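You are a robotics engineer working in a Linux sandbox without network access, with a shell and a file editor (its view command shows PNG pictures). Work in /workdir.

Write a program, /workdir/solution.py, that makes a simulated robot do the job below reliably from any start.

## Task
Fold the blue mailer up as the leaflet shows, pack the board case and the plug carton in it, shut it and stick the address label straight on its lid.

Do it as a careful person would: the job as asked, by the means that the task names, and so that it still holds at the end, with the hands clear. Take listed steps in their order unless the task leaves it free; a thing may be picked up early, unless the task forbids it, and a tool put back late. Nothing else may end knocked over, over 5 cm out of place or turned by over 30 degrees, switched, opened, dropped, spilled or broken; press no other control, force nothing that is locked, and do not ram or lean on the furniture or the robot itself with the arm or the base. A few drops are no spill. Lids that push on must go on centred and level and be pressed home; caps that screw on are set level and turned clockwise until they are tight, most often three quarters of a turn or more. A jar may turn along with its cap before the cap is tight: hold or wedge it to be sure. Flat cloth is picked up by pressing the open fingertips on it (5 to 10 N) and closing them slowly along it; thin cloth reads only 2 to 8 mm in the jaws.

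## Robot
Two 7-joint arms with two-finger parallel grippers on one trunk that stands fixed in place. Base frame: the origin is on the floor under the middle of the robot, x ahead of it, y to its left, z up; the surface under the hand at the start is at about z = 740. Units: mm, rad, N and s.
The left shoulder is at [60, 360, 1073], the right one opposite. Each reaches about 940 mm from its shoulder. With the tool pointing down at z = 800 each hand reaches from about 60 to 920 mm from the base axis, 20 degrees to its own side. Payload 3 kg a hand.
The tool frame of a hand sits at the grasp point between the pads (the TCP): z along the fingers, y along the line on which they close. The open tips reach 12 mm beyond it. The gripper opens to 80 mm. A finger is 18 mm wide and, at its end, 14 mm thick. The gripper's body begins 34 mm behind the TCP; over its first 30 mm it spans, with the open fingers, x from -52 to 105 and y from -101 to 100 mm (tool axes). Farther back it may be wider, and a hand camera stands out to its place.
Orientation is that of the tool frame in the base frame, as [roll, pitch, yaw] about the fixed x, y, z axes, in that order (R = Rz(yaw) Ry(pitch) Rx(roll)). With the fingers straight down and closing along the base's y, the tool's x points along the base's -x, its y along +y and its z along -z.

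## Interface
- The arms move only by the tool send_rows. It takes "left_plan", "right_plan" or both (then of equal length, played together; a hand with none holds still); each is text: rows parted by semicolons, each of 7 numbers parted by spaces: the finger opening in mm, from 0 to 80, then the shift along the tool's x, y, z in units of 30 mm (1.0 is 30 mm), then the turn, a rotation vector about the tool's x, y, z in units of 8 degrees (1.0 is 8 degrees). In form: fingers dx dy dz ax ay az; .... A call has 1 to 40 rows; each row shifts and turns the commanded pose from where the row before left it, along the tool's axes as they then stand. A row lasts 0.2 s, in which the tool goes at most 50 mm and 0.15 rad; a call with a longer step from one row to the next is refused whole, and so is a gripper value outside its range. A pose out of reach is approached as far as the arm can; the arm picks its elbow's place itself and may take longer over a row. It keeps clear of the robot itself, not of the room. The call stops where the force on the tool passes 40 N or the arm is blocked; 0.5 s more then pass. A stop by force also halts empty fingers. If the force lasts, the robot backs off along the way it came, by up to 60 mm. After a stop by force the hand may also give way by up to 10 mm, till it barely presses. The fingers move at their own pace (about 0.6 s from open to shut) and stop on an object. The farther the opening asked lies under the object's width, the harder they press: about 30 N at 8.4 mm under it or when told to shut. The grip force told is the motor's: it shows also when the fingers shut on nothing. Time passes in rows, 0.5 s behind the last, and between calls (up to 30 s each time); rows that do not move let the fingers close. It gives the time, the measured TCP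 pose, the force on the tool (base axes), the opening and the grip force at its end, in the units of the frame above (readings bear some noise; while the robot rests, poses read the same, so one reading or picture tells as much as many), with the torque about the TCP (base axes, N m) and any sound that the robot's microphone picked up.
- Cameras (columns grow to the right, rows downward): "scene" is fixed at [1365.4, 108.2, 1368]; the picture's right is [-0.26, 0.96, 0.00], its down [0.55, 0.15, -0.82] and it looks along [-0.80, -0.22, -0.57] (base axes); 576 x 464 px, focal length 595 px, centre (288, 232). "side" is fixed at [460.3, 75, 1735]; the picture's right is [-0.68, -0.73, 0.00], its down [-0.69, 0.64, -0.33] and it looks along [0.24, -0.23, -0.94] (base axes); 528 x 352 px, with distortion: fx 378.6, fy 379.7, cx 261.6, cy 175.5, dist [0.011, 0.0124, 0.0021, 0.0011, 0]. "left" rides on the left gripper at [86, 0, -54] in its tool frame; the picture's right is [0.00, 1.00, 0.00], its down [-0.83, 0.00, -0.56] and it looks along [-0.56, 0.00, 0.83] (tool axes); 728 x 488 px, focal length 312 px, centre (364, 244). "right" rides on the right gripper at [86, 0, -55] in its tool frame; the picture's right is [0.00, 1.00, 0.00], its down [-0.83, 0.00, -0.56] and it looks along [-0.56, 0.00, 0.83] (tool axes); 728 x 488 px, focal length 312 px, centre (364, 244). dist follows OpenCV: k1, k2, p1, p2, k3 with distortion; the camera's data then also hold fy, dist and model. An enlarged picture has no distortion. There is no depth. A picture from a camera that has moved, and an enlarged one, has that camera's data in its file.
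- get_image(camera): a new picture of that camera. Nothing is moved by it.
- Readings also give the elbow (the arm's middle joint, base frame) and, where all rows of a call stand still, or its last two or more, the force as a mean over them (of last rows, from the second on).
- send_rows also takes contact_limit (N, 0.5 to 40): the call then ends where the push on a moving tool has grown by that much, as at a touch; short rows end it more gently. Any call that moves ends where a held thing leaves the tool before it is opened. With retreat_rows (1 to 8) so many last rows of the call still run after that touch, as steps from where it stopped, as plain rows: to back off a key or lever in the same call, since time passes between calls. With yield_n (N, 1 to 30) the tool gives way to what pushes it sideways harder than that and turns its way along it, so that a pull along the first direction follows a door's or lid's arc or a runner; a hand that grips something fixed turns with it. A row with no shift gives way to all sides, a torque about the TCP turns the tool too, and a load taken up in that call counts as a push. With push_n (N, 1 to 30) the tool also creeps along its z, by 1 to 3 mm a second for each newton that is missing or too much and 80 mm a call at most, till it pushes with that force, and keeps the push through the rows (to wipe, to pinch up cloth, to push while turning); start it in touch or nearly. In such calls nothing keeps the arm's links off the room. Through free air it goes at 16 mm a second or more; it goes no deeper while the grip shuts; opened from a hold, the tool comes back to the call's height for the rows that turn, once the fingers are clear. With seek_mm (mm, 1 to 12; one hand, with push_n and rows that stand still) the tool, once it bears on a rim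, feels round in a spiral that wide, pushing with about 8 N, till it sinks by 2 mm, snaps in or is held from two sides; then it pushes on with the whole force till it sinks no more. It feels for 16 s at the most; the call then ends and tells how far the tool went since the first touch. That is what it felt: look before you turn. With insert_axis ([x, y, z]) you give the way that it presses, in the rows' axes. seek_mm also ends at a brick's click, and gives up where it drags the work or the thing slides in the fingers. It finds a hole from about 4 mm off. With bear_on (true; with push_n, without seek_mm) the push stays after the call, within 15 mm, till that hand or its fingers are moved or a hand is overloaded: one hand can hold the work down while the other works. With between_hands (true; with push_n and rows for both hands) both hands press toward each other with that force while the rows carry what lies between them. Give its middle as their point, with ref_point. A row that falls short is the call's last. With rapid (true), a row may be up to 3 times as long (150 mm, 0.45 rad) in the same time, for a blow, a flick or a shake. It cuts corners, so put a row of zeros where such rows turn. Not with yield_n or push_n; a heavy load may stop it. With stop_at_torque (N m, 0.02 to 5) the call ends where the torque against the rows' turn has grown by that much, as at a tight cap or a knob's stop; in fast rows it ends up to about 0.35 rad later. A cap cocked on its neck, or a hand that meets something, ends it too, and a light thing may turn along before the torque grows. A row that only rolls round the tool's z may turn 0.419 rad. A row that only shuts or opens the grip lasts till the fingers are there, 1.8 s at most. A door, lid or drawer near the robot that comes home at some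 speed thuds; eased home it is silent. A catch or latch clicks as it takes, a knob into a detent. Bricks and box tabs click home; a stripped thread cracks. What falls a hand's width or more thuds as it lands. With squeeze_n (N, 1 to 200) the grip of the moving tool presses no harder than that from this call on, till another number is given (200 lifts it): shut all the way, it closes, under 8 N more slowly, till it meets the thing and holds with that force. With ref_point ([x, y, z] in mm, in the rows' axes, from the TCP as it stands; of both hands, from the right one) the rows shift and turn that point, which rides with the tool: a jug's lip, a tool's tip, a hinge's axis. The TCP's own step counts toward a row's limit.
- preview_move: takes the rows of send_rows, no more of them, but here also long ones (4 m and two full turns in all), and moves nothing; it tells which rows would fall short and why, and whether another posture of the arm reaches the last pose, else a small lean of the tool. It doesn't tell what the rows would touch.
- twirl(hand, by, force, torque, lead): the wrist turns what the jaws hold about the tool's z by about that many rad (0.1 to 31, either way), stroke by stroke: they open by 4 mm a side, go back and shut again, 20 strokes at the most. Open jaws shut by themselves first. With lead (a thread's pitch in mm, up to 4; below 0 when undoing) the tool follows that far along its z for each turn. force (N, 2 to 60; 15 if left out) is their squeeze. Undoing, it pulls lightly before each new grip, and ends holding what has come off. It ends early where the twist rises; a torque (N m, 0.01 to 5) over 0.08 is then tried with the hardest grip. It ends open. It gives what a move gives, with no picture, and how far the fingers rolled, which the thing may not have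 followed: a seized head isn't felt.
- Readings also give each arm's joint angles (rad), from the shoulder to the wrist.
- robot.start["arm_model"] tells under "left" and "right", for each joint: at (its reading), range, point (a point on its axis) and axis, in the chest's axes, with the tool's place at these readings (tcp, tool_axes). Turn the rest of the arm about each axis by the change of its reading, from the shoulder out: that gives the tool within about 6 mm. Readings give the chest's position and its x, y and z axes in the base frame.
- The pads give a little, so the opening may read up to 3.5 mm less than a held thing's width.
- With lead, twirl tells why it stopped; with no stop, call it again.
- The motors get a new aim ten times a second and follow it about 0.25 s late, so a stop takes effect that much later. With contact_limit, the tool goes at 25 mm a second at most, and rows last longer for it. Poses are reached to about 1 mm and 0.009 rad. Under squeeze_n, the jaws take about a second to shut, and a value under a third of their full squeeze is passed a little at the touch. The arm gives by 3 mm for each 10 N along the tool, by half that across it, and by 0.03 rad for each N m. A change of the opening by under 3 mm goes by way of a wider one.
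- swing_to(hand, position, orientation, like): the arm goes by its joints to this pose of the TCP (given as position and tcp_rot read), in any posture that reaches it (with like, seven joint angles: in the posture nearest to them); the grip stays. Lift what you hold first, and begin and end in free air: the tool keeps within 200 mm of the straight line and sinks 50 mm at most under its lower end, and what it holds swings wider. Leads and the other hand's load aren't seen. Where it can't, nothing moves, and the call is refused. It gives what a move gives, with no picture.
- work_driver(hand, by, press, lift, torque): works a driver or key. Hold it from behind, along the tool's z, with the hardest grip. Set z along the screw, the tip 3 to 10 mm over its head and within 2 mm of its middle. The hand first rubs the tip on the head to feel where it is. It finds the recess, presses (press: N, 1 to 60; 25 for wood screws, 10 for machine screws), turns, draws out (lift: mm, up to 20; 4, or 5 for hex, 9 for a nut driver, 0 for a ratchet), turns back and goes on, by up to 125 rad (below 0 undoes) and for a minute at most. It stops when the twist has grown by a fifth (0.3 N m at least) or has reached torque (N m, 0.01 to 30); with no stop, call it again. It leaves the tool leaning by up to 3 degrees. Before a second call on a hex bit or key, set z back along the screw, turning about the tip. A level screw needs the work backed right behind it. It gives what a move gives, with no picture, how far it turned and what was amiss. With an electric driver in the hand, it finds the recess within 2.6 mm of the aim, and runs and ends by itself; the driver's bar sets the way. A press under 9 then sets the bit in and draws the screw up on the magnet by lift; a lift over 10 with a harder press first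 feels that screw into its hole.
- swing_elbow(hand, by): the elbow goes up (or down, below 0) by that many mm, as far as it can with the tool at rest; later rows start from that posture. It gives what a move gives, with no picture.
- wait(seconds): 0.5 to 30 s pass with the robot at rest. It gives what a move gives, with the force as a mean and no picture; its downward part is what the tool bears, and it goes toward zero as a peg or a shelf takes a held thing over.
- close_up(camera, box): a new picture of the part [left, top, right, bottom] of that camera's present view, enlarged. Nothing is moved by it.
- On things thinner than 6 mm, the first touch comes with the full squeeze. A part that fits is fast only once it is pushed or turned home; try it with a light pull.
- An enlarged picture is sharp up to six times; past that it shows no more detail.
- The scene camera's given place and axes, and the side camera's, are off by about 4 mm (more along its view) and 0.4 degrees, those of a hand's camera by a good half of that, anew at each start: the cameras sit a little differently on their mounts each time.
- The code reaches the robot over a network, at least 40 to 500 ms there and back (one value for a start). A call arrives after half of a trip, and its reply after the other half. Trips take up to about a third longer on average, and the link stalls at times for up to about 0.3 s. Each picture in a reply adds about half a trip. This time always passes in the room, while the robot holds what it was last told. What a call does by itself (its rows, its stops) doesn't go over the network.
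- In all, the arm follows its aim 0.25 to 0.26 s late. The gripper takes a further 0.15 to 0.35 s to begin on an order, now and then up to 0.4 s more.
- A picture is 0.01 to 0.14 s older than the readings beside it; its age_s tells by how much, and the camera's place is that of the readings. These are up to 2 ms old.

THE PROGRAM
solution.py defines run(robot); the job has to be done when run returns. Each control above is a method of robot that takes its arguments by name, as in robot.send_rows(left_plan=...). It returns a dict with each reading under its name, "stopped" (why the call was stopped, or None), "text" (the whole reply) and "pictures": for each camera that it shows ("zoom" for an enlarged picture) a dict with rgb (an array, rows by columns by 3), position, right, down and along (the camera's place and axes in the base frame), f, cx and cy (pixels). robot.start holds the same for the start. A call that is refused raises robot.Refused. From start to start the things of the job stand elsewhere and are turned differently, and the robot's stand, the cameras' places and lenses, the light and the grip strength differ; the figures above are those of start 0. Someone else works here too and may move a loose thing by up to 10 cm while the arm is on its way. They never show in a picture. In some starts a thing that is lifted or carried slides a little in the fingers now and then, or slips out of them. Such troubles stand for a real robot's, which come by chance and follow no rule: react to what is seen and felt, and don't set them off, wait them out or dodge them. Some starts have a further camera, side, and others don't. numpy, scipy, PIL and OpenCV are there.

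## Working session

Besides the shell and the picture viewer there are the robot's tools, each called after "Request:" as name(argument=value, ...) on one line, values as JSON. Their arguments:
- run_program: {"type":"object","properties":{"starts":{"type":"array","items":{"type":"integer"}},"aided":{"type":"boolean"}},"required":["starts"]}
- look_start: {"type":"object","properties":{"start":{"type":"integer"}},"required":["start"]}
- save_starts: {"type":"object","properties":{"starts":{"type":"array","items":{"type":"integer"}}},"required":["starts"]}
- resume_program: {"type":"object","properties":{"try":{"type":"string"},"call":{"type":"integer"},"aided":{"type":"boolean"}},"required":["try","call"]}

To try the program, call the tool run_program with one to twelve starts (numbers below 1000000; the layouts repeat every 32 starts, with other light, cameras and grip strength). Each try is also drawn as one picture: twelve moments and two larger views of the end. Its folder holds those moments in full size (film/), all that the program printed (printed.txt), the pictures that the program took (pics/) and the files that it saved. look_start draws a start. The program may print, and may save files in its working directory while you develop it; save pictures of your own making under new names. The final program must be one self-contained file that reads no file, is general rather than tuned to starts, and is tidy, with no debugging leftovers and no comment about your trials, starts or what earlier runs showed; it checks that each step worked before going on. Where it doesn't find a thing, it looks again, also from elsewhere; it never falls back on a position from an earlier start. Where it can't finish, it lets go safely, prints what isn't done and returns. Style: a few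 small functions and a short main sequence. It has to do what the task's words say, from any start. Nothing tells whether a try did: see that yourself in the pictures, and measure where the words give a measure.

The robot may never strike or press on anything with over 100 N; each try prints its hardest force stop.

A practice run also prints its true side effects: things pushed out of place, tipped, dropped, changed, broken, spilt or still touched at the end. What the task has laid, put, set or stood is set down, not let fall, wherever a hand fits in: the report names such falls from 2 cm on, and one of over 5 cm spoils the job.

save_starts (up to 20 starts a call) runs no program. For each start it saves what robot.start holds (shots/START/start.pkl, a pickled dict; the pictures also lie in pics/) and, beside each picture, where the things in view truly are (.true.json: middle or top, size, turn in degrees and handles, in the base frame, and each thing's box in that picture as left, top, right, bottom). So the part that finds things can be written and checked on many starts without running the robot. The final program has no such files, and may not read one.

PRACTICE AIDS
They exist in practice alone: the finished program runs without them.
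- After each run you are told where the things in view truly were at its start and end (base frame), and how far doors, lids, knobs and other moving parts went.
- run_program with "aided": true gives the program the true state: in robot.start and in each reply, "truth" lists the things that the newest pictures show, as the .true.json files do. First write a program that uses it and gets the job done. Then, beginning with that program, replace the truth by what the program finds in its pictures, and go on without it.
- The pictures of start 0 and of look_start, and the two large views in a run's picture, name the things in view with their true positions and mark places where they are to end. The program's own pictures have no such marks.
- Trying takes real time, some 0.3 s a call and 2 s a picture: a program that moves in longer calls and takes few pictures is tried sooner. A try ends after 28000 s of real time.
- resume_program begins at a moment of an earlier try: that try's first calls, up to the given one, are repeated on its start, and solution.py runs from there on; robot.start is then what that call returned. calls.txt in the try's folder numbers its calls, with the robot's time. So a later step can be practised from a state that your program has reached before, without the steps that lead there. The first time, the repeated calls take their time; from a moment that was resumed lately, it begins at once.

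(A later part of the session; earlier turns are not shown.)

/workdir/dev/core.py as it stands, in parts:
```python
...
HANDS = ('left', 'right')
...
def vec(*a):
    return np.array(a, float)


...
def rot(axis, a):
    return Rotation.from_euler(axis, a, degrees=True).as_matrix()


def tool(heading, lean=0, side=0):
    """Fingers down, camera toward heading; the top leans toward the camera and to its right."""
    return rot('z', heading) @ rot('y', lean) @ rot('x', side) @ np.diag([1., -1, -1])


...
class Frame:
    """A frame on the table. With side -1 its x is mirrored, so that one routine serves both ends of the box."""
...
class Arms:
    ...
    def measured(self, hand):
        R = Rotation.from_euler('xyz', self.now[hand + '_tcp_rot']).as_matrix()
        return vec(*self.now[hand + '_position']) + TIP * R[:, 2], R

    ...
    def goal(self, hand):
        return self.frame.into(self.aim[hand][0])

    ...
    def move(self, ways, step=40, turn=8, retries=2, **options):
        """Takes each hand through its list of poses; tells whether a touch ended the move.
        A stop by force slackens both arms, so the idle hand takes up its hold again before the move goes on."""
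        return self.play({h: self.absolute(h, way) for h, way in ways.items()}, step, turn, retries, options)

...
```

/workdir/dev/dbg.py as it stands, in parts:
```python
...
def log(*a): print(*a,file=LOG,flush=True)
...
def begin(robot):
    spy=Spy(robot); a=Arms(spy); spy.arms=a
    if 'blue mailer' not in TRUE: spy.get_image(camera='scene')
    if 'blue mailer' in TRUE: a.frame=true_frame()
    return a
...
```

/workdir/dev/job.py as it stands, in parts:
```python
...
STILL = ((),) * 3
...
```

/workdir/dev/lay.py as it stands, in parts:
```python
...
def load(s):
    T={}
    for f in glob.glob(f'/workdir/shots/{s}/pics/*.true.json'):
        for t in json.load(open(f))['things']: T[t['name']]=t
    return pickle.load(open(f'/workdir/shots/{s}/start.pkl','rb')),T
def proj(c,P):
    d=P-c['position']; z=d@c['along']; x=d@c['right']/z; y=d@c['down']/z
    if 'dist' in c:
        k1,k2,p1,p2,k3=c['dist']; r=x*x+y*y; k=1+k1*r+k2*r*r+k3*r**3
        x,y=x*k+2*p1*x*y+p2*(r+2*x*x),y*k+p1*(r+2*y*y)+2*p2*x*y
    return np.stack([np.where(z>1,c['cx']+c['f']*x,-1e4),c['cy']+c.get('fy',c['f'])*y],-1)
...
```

```bash
cd /workdir && sed -i 's/; s\/stops so far.\*\/\/'"'"'/; s\/stops so far.*\/\/; s\/hardest press.*\/\/; s\/<job\/\/'"'"'/' lg; cat lg; ./lg 7 "^#2[6-9][0-9] " 220 | grep -v "look" | head -24; ./lg 0 "^#(7[5-9]|8[0-9]) " 220 | grep -v look; ./lg 2 "^#(7[4-9]|8[0-2]) " 250 | grep -v look
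```

```text
#!/bin/bash
# lg START [pattern] [width] [RUN]
d=$(ls -d /workdir/runs/${4:-*}_start$1 | tail -1)
grep -E "${2:-.}" $d/log.txt | sed 's/the force on the tool changed by as much.*/touch/; s/stops so far.*//; s/hardest press.*//; s/<job//' | cut -c1-${3:-200}
#264 job t492 R[-255.6 -169.2 116.1] g63 f[0.3 -0.6 0.1]   
#265 draw_nearer t498 R[772. -95.6 112.8] g0 f[0.1 1.1 -0.5] L=16 M[478,-43,741]/91/0 C[479,-71,751]/1/0  the right forearm leant on something, up to 36 N | 
#266 draw_nearer t501 R[838. 11.1 32.1] g0 f[0.2 -0.4 -0.2] L=3 T=-137 M[472,-37,741]/93/0 C[475,-65,751]/3/0  the right forearm leant on something, up to 7 N | 
#267 draw_nearer t502 R[841.6 11.1 28.9] g0 f[-0.6 0.1 -0.8] T=-140  the right forearm leant on something, up to 21 N | 
#268 draw_nearer t504 R[841.6 11.1 28.8] g0 f[0.2 -0.3 0.5]   the right forearm leant on something, up to 20 N | 
#269 bear<draw_nearer t505 R[841.8 11.2 29.1] g0 f[0.5 0. 0.2]   the right forearm leant on something, up to 23 N | 
#270 bear<draw_nearer t506 R[843.2 10.9 29.3] g0 f[-0.4 0.3 0. ] L=1  the right forearm leant on something, up to 29 N | 
#271 bear<draw_nearer t507 R[843.4 11.4 29.8] g0 f[0.1 -0.1 0.6]   the right forearm leant on something, up to 34 N | 
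#272 bear<draw_nearer t508 R[844.7 10.8 29.7] g0 f[-0.7 -2. -0.5]  stopped in row 3 (right hand): the arm was blocked (forearm on something outside); the commanded pose is now the measured one the right forearm leant on 
#273 bear<draw_nearer t510 L[579.6 208. 129.1] g0 f[0. -0.9 0.4]   
#274 bear<draw_nearer t511 R[844.3 11.2 28.6] g0 f[-1.2 -0.3 -0.1]   the right forearm leant on something, up to 40 N | 
#275 draw_nearer t513 R[820.7 -15.3 21.8] g0 f[1.8 2.2 9.3] L=6 T=-107 M[460,-37,741]/92/0 C[463,-65,751]/3/0 C[823,-10,748]/22/0  the right forearm leant on something, up to 39 N | 
#276 bear<draw_nearer t514 R[820.7 -15.3 21.8] g0 f[1.6 1.5 6.8]   
#277 draw_nearer t516 R[801.3 -43. 20.6] g0 f[3.4 3.4 7.1] L=3 T=-84 M[460,-38,741]/92/0 C[463,-66,751]/2/0 C[804,-38,748]/20/0  
#278 draw_nearer t518 R[781.9 -73.4 19.9] g0 f[1.1 4.6 7.4] C[784,-68,748]/19/0  
#279 draw_nearer t520 R[763.8 -102.9 19.6] g0 f[2.8 1.8 5.4] C[767,-98,748]/11/0  
#280 draw_nearer t521 R[760.5 -105.7 107.1] g0 f[0.1 -0.2 -0.4]   
#285 job t527 R[760.9 -98.7 104.6] g79 f[0.5 1. 0.4]   
#286 job t528 R[760.6 -98.1 104. ] g79 f[0.6 0.7 0.9]   
#291 take t530 R[760.2 -97.3 27.7] g79 f[0.5 -0.4 -0.5]   
#292 take t532 R[761.1 -98. 5.6] g79 f[0.8 0.7 -0.9]   
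#293 take t534 R[760.8 -97.5 5.7] g39 f[0.4 0.3 -0.4] C[766,-96,748]/11/0  
#294 take t536 R[760.5 -98.9 105.2] g39 f[0.1 -0.4 0.4] C[766,-98,847]/11/0  
#296 put_in t542 R[37.6 11.4 103.8] g39 f[-0.2 -0.5 -0.1] L=0 M[457,8,743]/107/1 C[469,-19,753]/17/1 C[473,-12,846]/0/0  
#75 pinch_front t177 L[-64.9 60.8 33.8] g40 f[-0.2 0.2 0. ] B=94 M[621,-42,741]/8/0  
#76 pinch_front t178 L[-65.8 58.4 35. ] g3 f[-0. 1.4 1.2] B=92 F=90 M[619,-40,742]/8/0  
#77 slide t182 L[-69.4 57.9 36. ] g3 f[0.3 0.2 0.5] M[571,8,742]/-17/1  
#78 slide t187 L[-79.4 42. 35.9] g3 f[0.7 0.9 0.5] q[-0.4 0.9 0.7 2. -0.7 0.4 -0.6] B=87 M[579,10,742]/-79/0  
#79 raise_elbow<slide elbow left t189 [-0.4  0.9  0.7  2.  -0.7  0.4 -0.6] -> [ 0.2  0.6  0.2  2.   0.4  0.3 -1.3] 
#80 slide t191 L[-69.9 59.7 41.4] g6 f[2.3 1.7 7.3] B=93 F=88 M[601,-1,745]/-75/2  the left forearm leant on something, up to 21 N
#81 slide t195 L[-59.5 52. 40.6] g4 f[22.6 -10.8 -0.8] B=95 F=85 L=3 M[651,0,745]/-87/2 wr=-3  the left forearm leant on something, up to 33 N | 
#82 let_go t198 L[-57.9 52.3 41.4] g36 f[-1.2 0.6 0.1] L=1 M[652,-1,742]/-87/0 wr=-1  the left forearm leant on something, up to 32 N | 
#83 let_go t200 L[-90.6 55.5 104.6] g36 f[0.2 0.1 0.3]   
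#88 pinch_front t203 L[-59.1 57. 38.7] g40 f[0.6 -0.4 -0.4] M[652,-1,741]/-87/0  
#89 pinch_front t205 L[-59.3 55.4 38.1] g3 f[0. 0.6 0.9] B=92 F=90 M[651,-1,742]/-87/0  
#74 slide t162 L[-69.2 56.3 35.7] g3 f[-0.4 0.2 0.1] M[505,5,742]/-7/0  
#75 slide t167 L[-77.8 38.8 35.8] g3 f[0.8 0.2 0.7] q[-0.4 0.8 0.8 2.2 -0.9 0.3 -0.4] B=85 M[510,5,742]/-78/0  
#76 raise_elbow<slide elbow left t169 [-0.4  0.8  0.8  2.2 -0.9  0.3 -0.4] -> [ 0.1  0.6  0.4  2.3  0.3  0.2 -1.2] stopped (left hand): the arm was blocked; the commanded pose is now the measured one
#77 slide t171 L[-65.4 58.2 40.6] g4 f[2.7 1.9 1.3] B=88 Ol=2 T=-1 M[524,-3,744]/-82/2  the left forearm leant on something, up to 17 N | 
#78 slide t174 L[-58.5 53.4 40.3] g3 f[16. -8.4 -0.6] B=83 F=87 L=7 T=8 M[584,-2,744]/-88/2  the left forearm leant on something, up to 35 N | 
#79 let_go t177 L[-57.2 53.4 41.1] g36 f[0.4 -0.2 0.2] B=87 L=1 T=1 M[585,-3,741]/-88/0  the left forearm leant on something, up to 23 N | 
#80 let_go t179 L[-86.9 56.4 106. ] g36 f[-0.9 0.1 0.7]   
```

```bash
cd /workdir
cat > dev/e5.py <<'E'
def err(a,h,tag):
    p,R=a.measured(h); P,Q,_=a.aim[h]
    log('ERR',tag,h,np.round(a.goal(h)),'dp',p-P,'dr mrad',Rotation.from_matrix(R@Q.T).as_rotvec()*1000)
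def run(robot):
    a=begin(robot); a.frame=Frame((0,0,740),0); a.raise_elbow=lambda h:None
    def both(p,hd,lean,tag):
        a.move({'left':[(p,tool(hd,lean)),*STILL],'right':[(vec(*p)*(1,-1,1),tool(-hd,lean)),*STILL]})
        for h in HANDS: err(a,h,tag)
    def wait():
        a.now=a.robot.wait(seconds=4)
        for h in HANDS: err(a,h,'wait')
    both((600,180,250),180,0,'a'); wait()
    both((800,170,100),180,15,'b'); wait()
    both((560,170,120),90,20,'c'); wait()
    for h in HANDS: a.now=a.robot.swing_elbow(hand=h,by=200); err(a,h,'elbow')
    a.move({h:STILL for h in HANDS})
    for h in HANDS: err(a,h,'still')
    both((800,170,100),180,15,'b'); wait()
    for h in HANDS: a.now=a.robot.swing_elbow(hand=h,by=200); err(a,h,'elbow')
    both((600,180,250),180,0,'a'); wait()
E
./mk e5
```

```text
(no output)
```

Request:
run_program(starts=[2], aided=true)

```text
start 2: the program ran to its end; ended at 44 s after 15 calls; force stops 0; side effects: none; picture: runs/053_start2/film.png
truly, at the start (base frame, mm): blue mailer middle [586.0, -33.0, 741.0], turned -161.0 degrees; board case middle [844.0, -247.0, 748.0], turned -131.0 degrees; blue mailer inside top [587.0, -37.0, 743.0], turned -161.0 degrees; plug carton middle [849.0, 68.0, 748.0], turned 153.0 degrees; address label middle [352.0, -188.0, 815.0], turned -170.0 degrees; label feeder middle [360.0, -228.0, 777.0], turned -170.0 degrees; blue mailer right lid wing middle [542.0, -229.0, 741.0], turned to 0.0 degrees (shut 90.0, open 0.0); blue mailer right back ear middle [504.0, -150.0, 741.0], turned to 0.0 degrees (shut 90.0, open 0.0); blue mailer left front ear middle [668.0, 84.0, 741.0], turned to -0.0 degrees (shut 90.0, open 0.0); leaflet middle [645.0, -433.0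, 873.0], turned 180.0 degrees; blue mailer right inner wall middle [408.0, -93.0, 741.0], turned to 0.0 degrees (shut 90.0, open 0.0); blue mailer right wall top middle [438.0, -83.0, 741.0], turned to 0.0 degrees (shut 90.0, open 0.0); blue mailer right outer wall middle [469.0, -72.0, 741.0], turned to -0.0 degrees (shut 90.0, open 0.0); blue mailer front wall middle [559.0, 48.0, 741.0], turned to 0.0 degrees (shut 90.0, open 0.0); blue mailer lid middle [640.0, -195.0, 741.0], turned to -0.0 degrees (shut 90.0, open 0.0); blue mailer back wall middle [613.0, -115.0, 741.0], turned to -0.0 degrees (shut 90.0, open 0.0)
truly, at the end (base frame, mm): blue mailer middle [586.0, -33.0, 741.0], turned -161.0 degrees; board case middle [844.0, -247.0, 748.0], turned -131.0 degrees; blue mailer inside top [587.0, -37.0, 743.0], turned -161.0 degrees; plug carton middle [849.0, 68.0, 748.0], turned 153.0 degrees; address label middle [352.0, -188.0, 815.0], turned -170.0 degrees; blue mailer lid middle [640.0, -195.0, 741.0], turned to -0.0 degrees (shut 90.0, open 0.0); blue mailer back wall middle [613.0, -115.0, 741.0], turned to -0.0 degrees (shut 90.0, open 0.0); blue mailer right lid wing middle [542.0, -229.0, 741.0], turned to 0.0 degrees (shut 90.0, open 0.0); blue mailer right back ear middle [504.0, -150.0, 741.0], turned to 0.0 degrees (shut 90.0, open 0.0); blue mailer tuck flap middle [666.0, -271.0, 741.0], turned to -0.0 degrees (shut 90.0, open 0.0); blue mailer left front ear middle [668.0, 84.0, 741.0], turned to -0.0 degrees (shut 90.0, open 0.0); blue mailer front wall middle [559.0, 48.0, 741.0], turned to 0.0 degrees (shut 90.0, open 0.0); blue mailer left lid wing middle [739.0, -162.0, 741.0], turned to 0.0 degrees (shut 90.0, open 0.0); blue mailer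 left back ear middle [722.0, -77.0, 741.0], turned to 0.0 degrees (shut 90.0, open 0.0); leaflet middle [645.0, -433.0, 873.0], turned 180.0 degrees; blue mailer right outer wall middle [469.0, -72.0, 741.0], turned to -0.0 degrees (shut 90.0, open 0.0)
truly, parts that move: blue mailer right lid wing turns from 90 (shut) to 0 (open) degrees: 0 at the start, 0 to 0 on the way, 0 at the end; blue mailer right back ear turns from 90 (shut) to 0 (open) degrees: 0 at the start, 0 to 0 on the way, 0 at the end; blue mailer left front ear turns from 90 (shut) to 0 (open) degrees: -0 at the start, -0 to -0 on the way, -0 at the end; blue mailer right inner wall turns from 90 (shut) to 0 (open) degrees: 0 at the start, 0 to 0 on the way, 0 at the end; blue mailer right wall top turns from 90 (shut) to 0 (open) degrees: 0 at the start, 0 to 0 on the way, 0 at the end; blue mailer right outer wall turns from 90 (shut) to 0 (open) degrees: -0 at the start, -0 to -0 on the way, -0 at the end; blue mailer front wall turns from 90 (shut) to 0 (open) degrees: 0 at the start, 0 to 0 on the way, 0 at the end; blue mailer lid turns from 90 (shut) to 0 (open) degrees: -0 at the start, -0 to -0 on the way, -0 at the end
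```

```bash
cd /workdir && ./lg 2 "ERR|elbow" 170 | tr -s ' '
```

```text
ERR a left [600. 180. 250.] dp [-0.1 -0.6 0.2] dr mrad [0.6 0. 0.6]
ERR a right [ 600. -180. 250.] dp [ 0.2 -0.3 0.5] dr mrad [-0.6 0. -0.4]
ERR wait left [600. 180. 250.] dp [-0.1 -0.7 0.2] dr mrad [0.6 0. 0.6]
ERR wait right [ 600. -180. 250.] dp [ 0.3 -0.2 0.6] dr mrad [-0.6 0. -0.4]
ERR b left [800. 170. 100.] dp [-0.7 -0.7 0.1] dr mrad [-3.5 3.8 0.7]
ERR b right [ 800. -170. 100.] dp [-0.7 -0.3 0.3] dr mrad [ 0.4 -0.2 -3.5]
ERR wait left [800. 170. 100.] dp [-0.6 -0.5 0.5] dr mrad [-3.5 3.8 0.7]
ERR wait right [ 800. -170. 100.] dp [-0.6 -0.3 0.4] dr mrad [ 0.4 -0.2 -3.5]
ERR c left [560. 170. 120.] dp [-0.5 -0.2 0.1] dr mrad [ 4.1 1.5 -2.3]
ERR c right [ 560. -170. 120.] dp [ 0.2 -1.1 0.4] dr mrad [-0.1 5.3 1.7]
ERR wait left [560. 170. 120.] dp [-0.5 -0.1 0.1] dr mrad [ 4.1 1.5 -0.3]
ERR wait right [ 560. -170. 120.] dp [ 0.3 -1.1 0.4] dr mrad [-0.1 5.3 1.7]
#7 elbow left t24 [-0.6 0.4 0.9 2.4 0. 0.4 -1.4] -> [-0.1 0.3 0.4 2.3 0.5 0.5 -1.7] 
ERR elbow left [560. 170. 120.] dp [-0. 0. -0.1] dr mrad [ 2.1 1.5 -0.3]
#8 elbow right t25 [-0.7 0.5 0.9 2.3 -0.1 0.4 -1.3] -> [-0.4 0.3 0.7 2.3 0.3 0.5 -1.6] 
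ERR elbow right [ 560. -170. 120.] dp [ 0.5 -0.5 -0.5] dr mrad [-2.1 1.5 2.3]
ERR still left [560. 170. 120.] dp [-0.2 0. -0.2] dr mrad [ 4.1 1.5 -0.3]
ERR still right [ 560. -170. 120.] dp [ 0.4 -0.6 -0.6] dr mrad [-2.1 1.5 2.3]
ERR b left [800. 170. 100.] dp [-0.9 -0.8 -0.4] dr mrad [ 0.6 1.8 -1.4]
ERR b right [ 800. -170. 100.] dp [-0.6 0.1 -0.2] dr mrad [3.5 3.8 2.5]
ERR wait left [800. 170. 100.] dp [-1. -0.8 -0.4] dr mrad [ 0.6 1.8 -1.4]
ERR wait right [ 800. -170. 100.] dp [-0.6 0.1 -0.2] dr mrad [3.5 3.8 2.5]
#12 elbow left t36 [ 0.5 0.8 -0.2 1.5 0.2 0.6 0.2] -> [ 0.5 0.8 -0.2 1.5 0.2 0.6 0.2] 
ERR elbow left [800. 170. 100.] dp [-1. -0.8 -0.4] dr mrad [ 0.6 1.8 -1.4]
#13 elbow right t37 [ 0.4 0.8 -0.1 1.5 0. 0.6 0.3] -> [ 0.4 0.8 -0.1 1.5 0. 0.6 0.3] 
ERR elbow right [ 800. -170. 100.] dp [-0.6 0.1 -0.2] dr mrad [3.5 3.8 2.5]
ERR a left [600. 180. 250.] dp [ 0.3 0.4 -0.2] dr mrad [ 0.6 -0. -3.6]
ERR a right [ 600. -180. 250.] dp [ 0.2 0.5 -0.4] dr mrad [-1.6 -4. 1.6]
ERR wait left [600. 180. 250.] dp [ 0.3 0.3 -0.2] dr mrad [ 0.6 -0. -5.6]
ERR wait right [ 600. -180. 250.] dp [ 0.1 0.5 -0.5] dr mrad [-1.6 -4. 1.6]
```

```bash
cd /workdir && ls runs/052_start0/*.pkl | xargs -n1 basename | tr '\n' ' '; cat > dev/looks.py <<'E'
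import sys; sys.path.insert(0,'/workdir/dev')
import pickle,glob,cv2,numpy as np
def get(path):
    pics,T,now=pickle.load(open(path,'rb'))
    for p in pics.values(): p['rgb']=cv2.imdecode(p['rgb'],1)
    return pics,T,now
def sheet(ims,cols,w,out='/workdir/dev/a.png'):
    h=int(w*.72); W=np.zeros((h*((len(ims)+cols-1)//cols),w*cols,3),'u1')
    for k,i in enumerate(ims):
        s=min(w/i.shape[1],h/i.shape[0]); i=cv2.resize(i,None,fx=s,fy=s,interpolation=cv2.INTER_AREA if s<1 else cv2.INTER_CUBIC)[:h,:w]
        W[h*(k//cols):h*(k//cols)+i.shape[0],w*(k%cols):w*(k%cols)+i.shape[1]]=i
    cv2.imwrite(out,W[...,::-1])
if __name__=='__main__':
    ims=[]
    for f in sys.argv[2:]:
        pics,T,now=get(glob.glob(f'/workdir/runs/{sys.argv[1]}/look{f}_*')[0]); ims+=[pics[c]['rgb'] for c in('scene','left','right')]
    sheet(ims,3,600)
E
python3 dev/looks.py 052_start2 02 05 08 14
```

```text
look01_start.pkl look02_cal1.pkl look03_cal2.pkl look04_F.pkl look05_B.pkl look06_H.pkl look07_held.pkl look08_ears.pkl look09_locked.pkl look10_H.pkl look11_held.pkl look12_ears.pkl look13_locked.pkl look14_tray.pkl look15_dragged.pkl look16_above.pkl look17_taken.pkl look18_packed.pkl look19_dragged.pkl look20_above.pkl look21_taken.pkl look22_packed.pkl look23_wing.pkl look24_wingheld.pkl look25_wing.pkl look26_wingheld.pkl look27_wings.pkl look28_shut.pkl 
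```

View /workdir/dev/a.png

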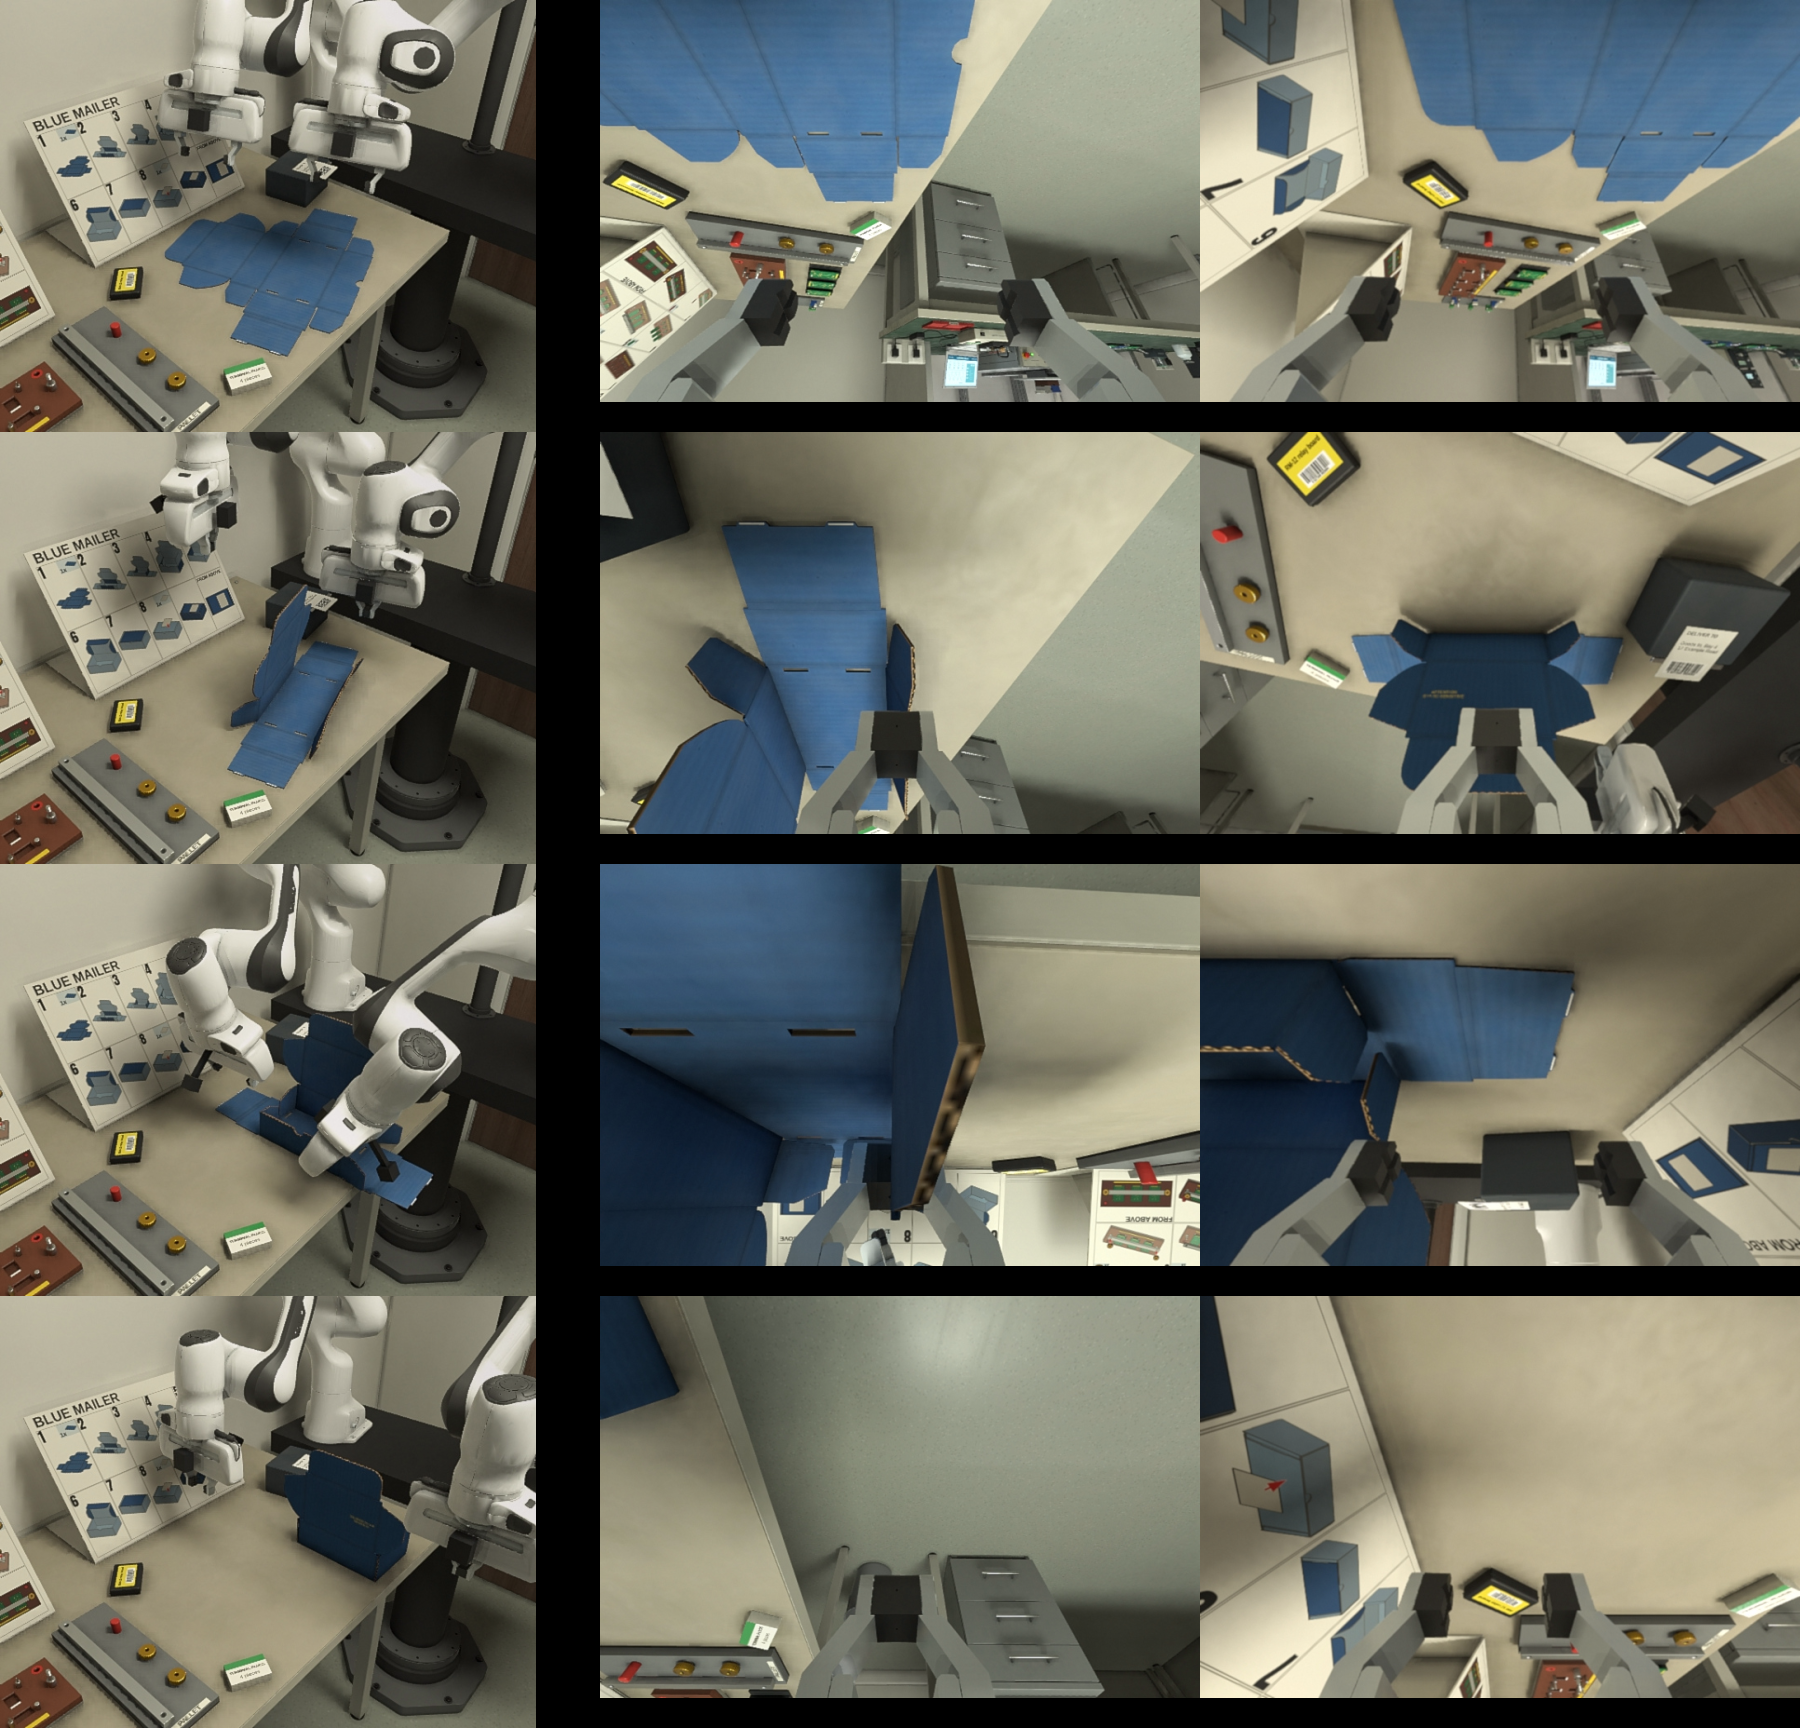

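```bash
cd /workdir && cat > /tmp/v.py <<'E'
from looks import *
from lay import proj,load
from core import rot,vec
def rect(c,t,z,half=60,px=.3):
    g=np.arange(-half,half,px); X,Y=np.meshgrid(g,-g); P=np.stack([X,Y,0*X],-1)@rot('z',t['yaw']).T+vec(*t['centre'][:2],z)
    u=proj(c,P).astype('f4'); return cv2.remap(c['rgb'],u[...,0],u[...,1],cv2.INTER_CUBIC)
ims=[]
for run in('052_start0','052_start2','052_start7'):
    for f,n in zip(sorted(glob.glob(f'runs/{run}/look*above*')),('board case','plug carton')):
        pics,T,now=get(f); t=T[n]; h=min(('left','right'),key=lambda h:np.linalg.norm(vec(*now[h+'_position'])-t['centre']))
        ims.append(rect(pics[h],t,757 if n[0]=='b' else 756))
for s in(0,13,19,25):
    d,T=load(s)
    ims.append(rect(d['pictures']['right'],T['address label'],815,90,.45))
d,T=load(25); ims+=[rect(d['pictures']['scene'],T[n],757) for n in('board case','plug carton')]
W=np.vstack([np.hstack(ims[i:i+4]) for i in(0,4,8)]); cv2.imwrite('dev/a.png',W[...,::-1])
import json; print(json.load(open('runs/051_start0/pics/004_zoom.json')),json.load(open('runs/051_start0/pics/000_scene.json')))
E
PYTHONPATH=dev python3 /tmp/v.py
```

```text
Traceback (most recent call last):
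  File "/tmp/v.py", line 1, in <module>
    from looks import *
  File "/workdir/dev/looks.py", line 2, in <module>
    import pickle,glob,cv2,numpy as np
ModuleNotFoundError: No module named 'cv2'
```

View /workdir/dev/a.png

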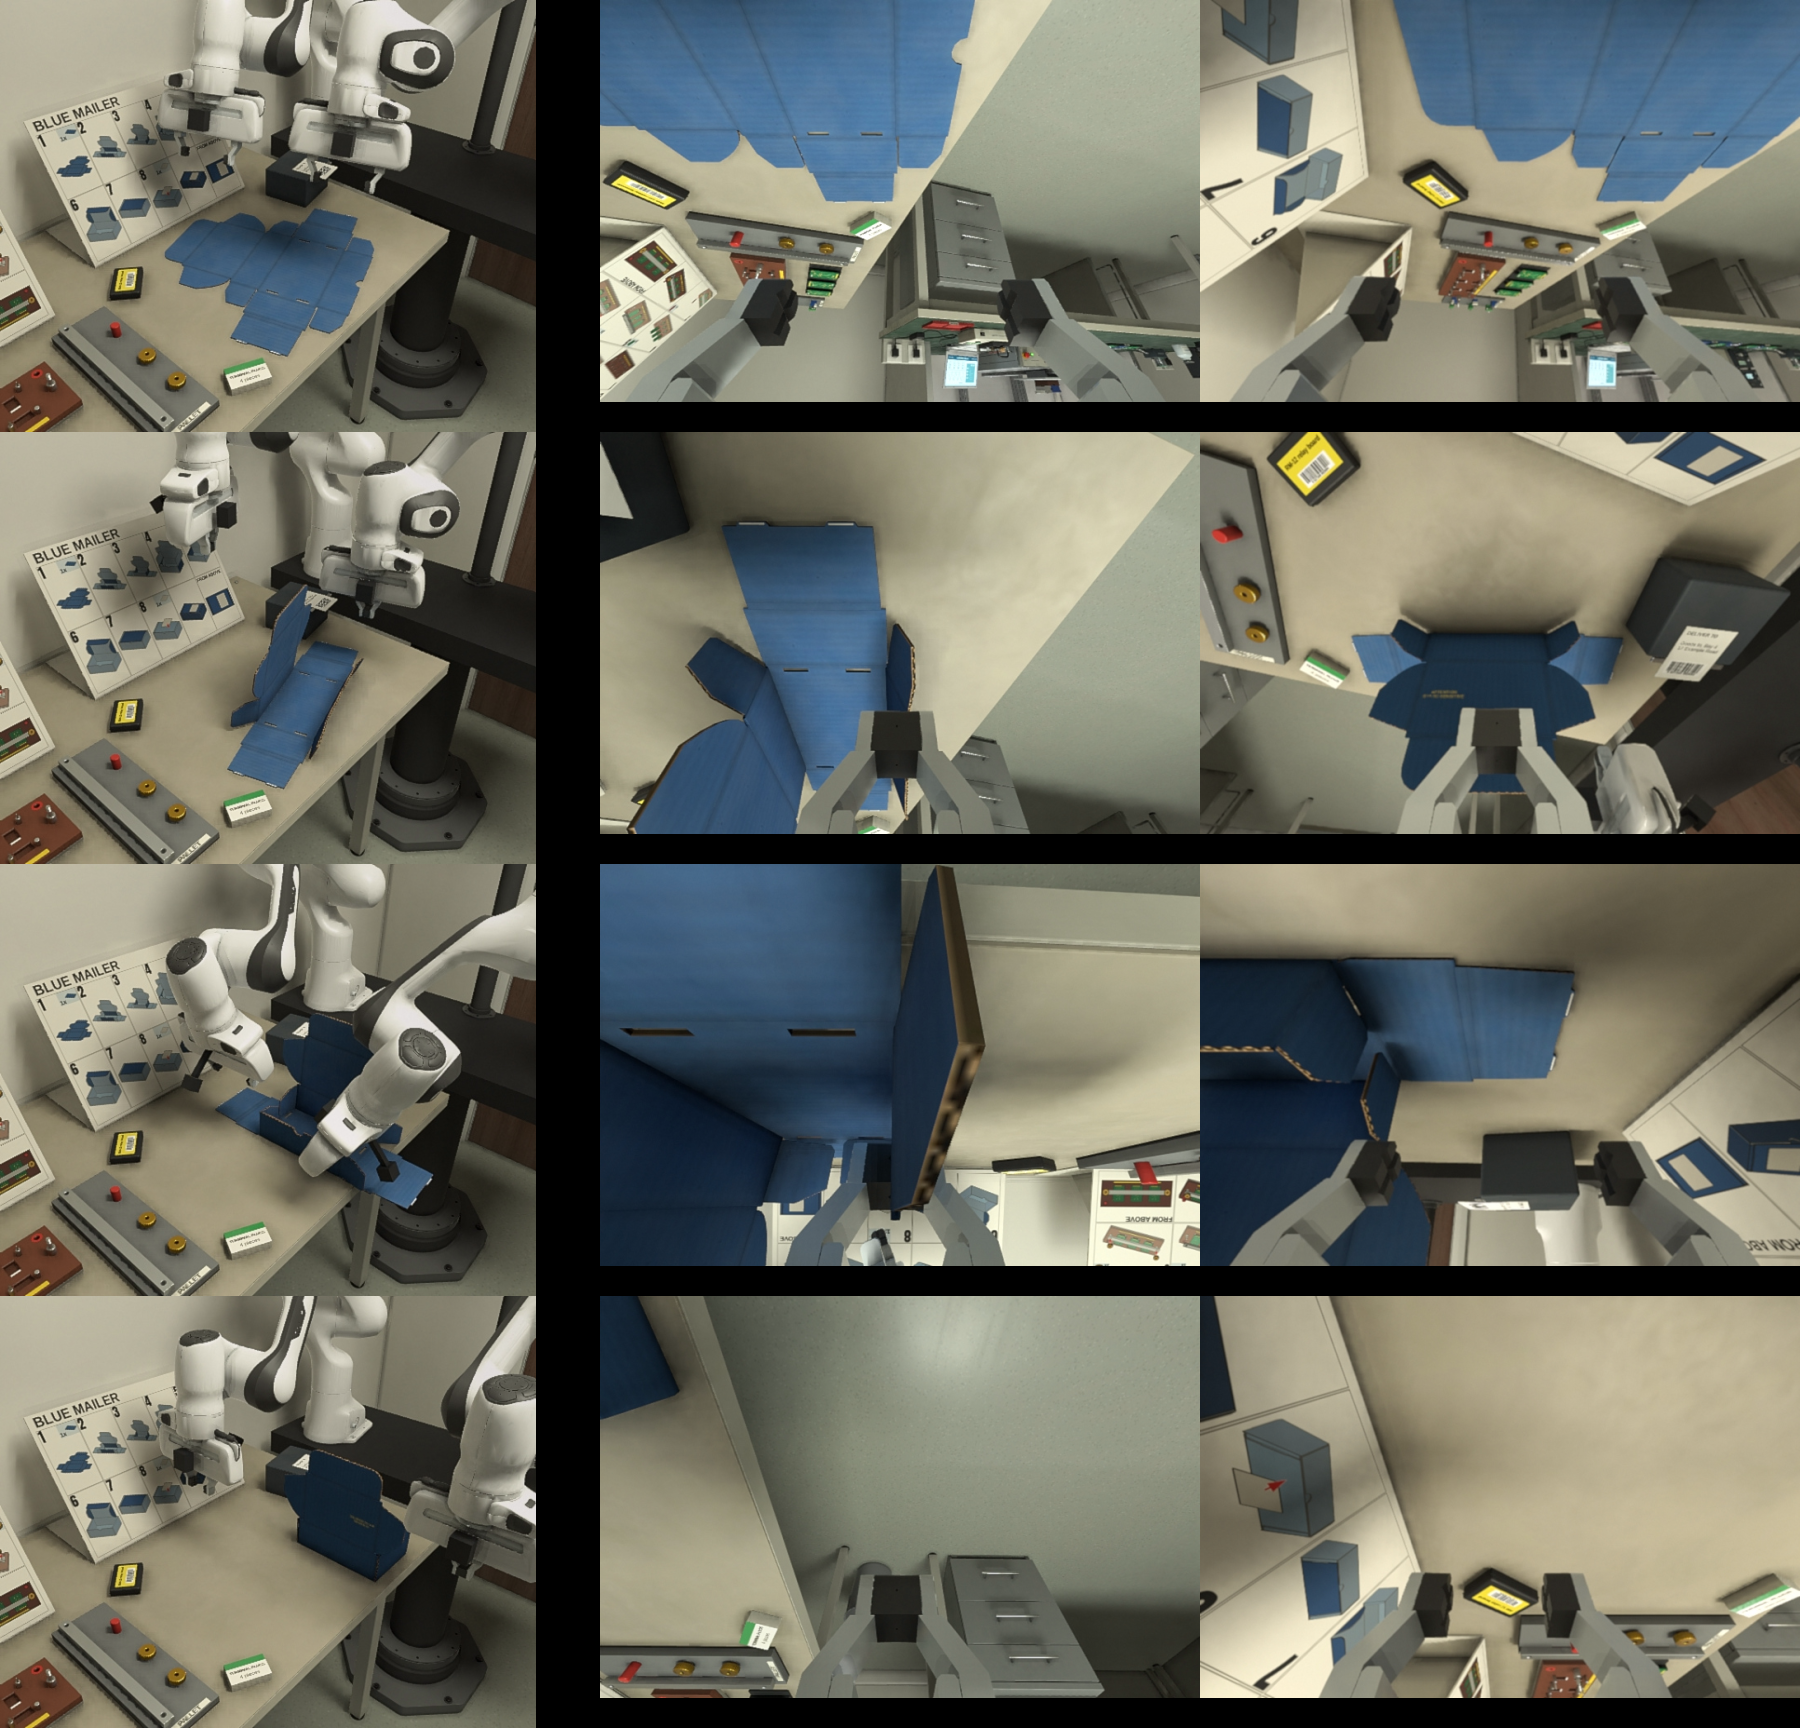

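```bash
cd /workdir && cp /tmp/v.py dev/v.py && python3 dev/v.py
```

```text
{'position': [1365.4, 108.2, 1368.0], 'right': [-0.2646, 0.9643, 0.0], 'down': [0.5459, 0.1498, -0.8244], 'along': [-0.795, -0.2182, -0.566], 'f': 3068.1, 'cx': 922.1, 'cy': 319.6, 'age_s': 0.016} {'position': [1365.4, 108.2, 1368.0], 'right': [-0.2646, 0.9643, 0.0], 'down': [0.5459, 0.1498, -0.8244], 'along': [-0.795, -0.2182, -0.566], 'f': 595.1, 'cx': 288.0, 'cy': 232.0, 'age_s': 0.031}
```

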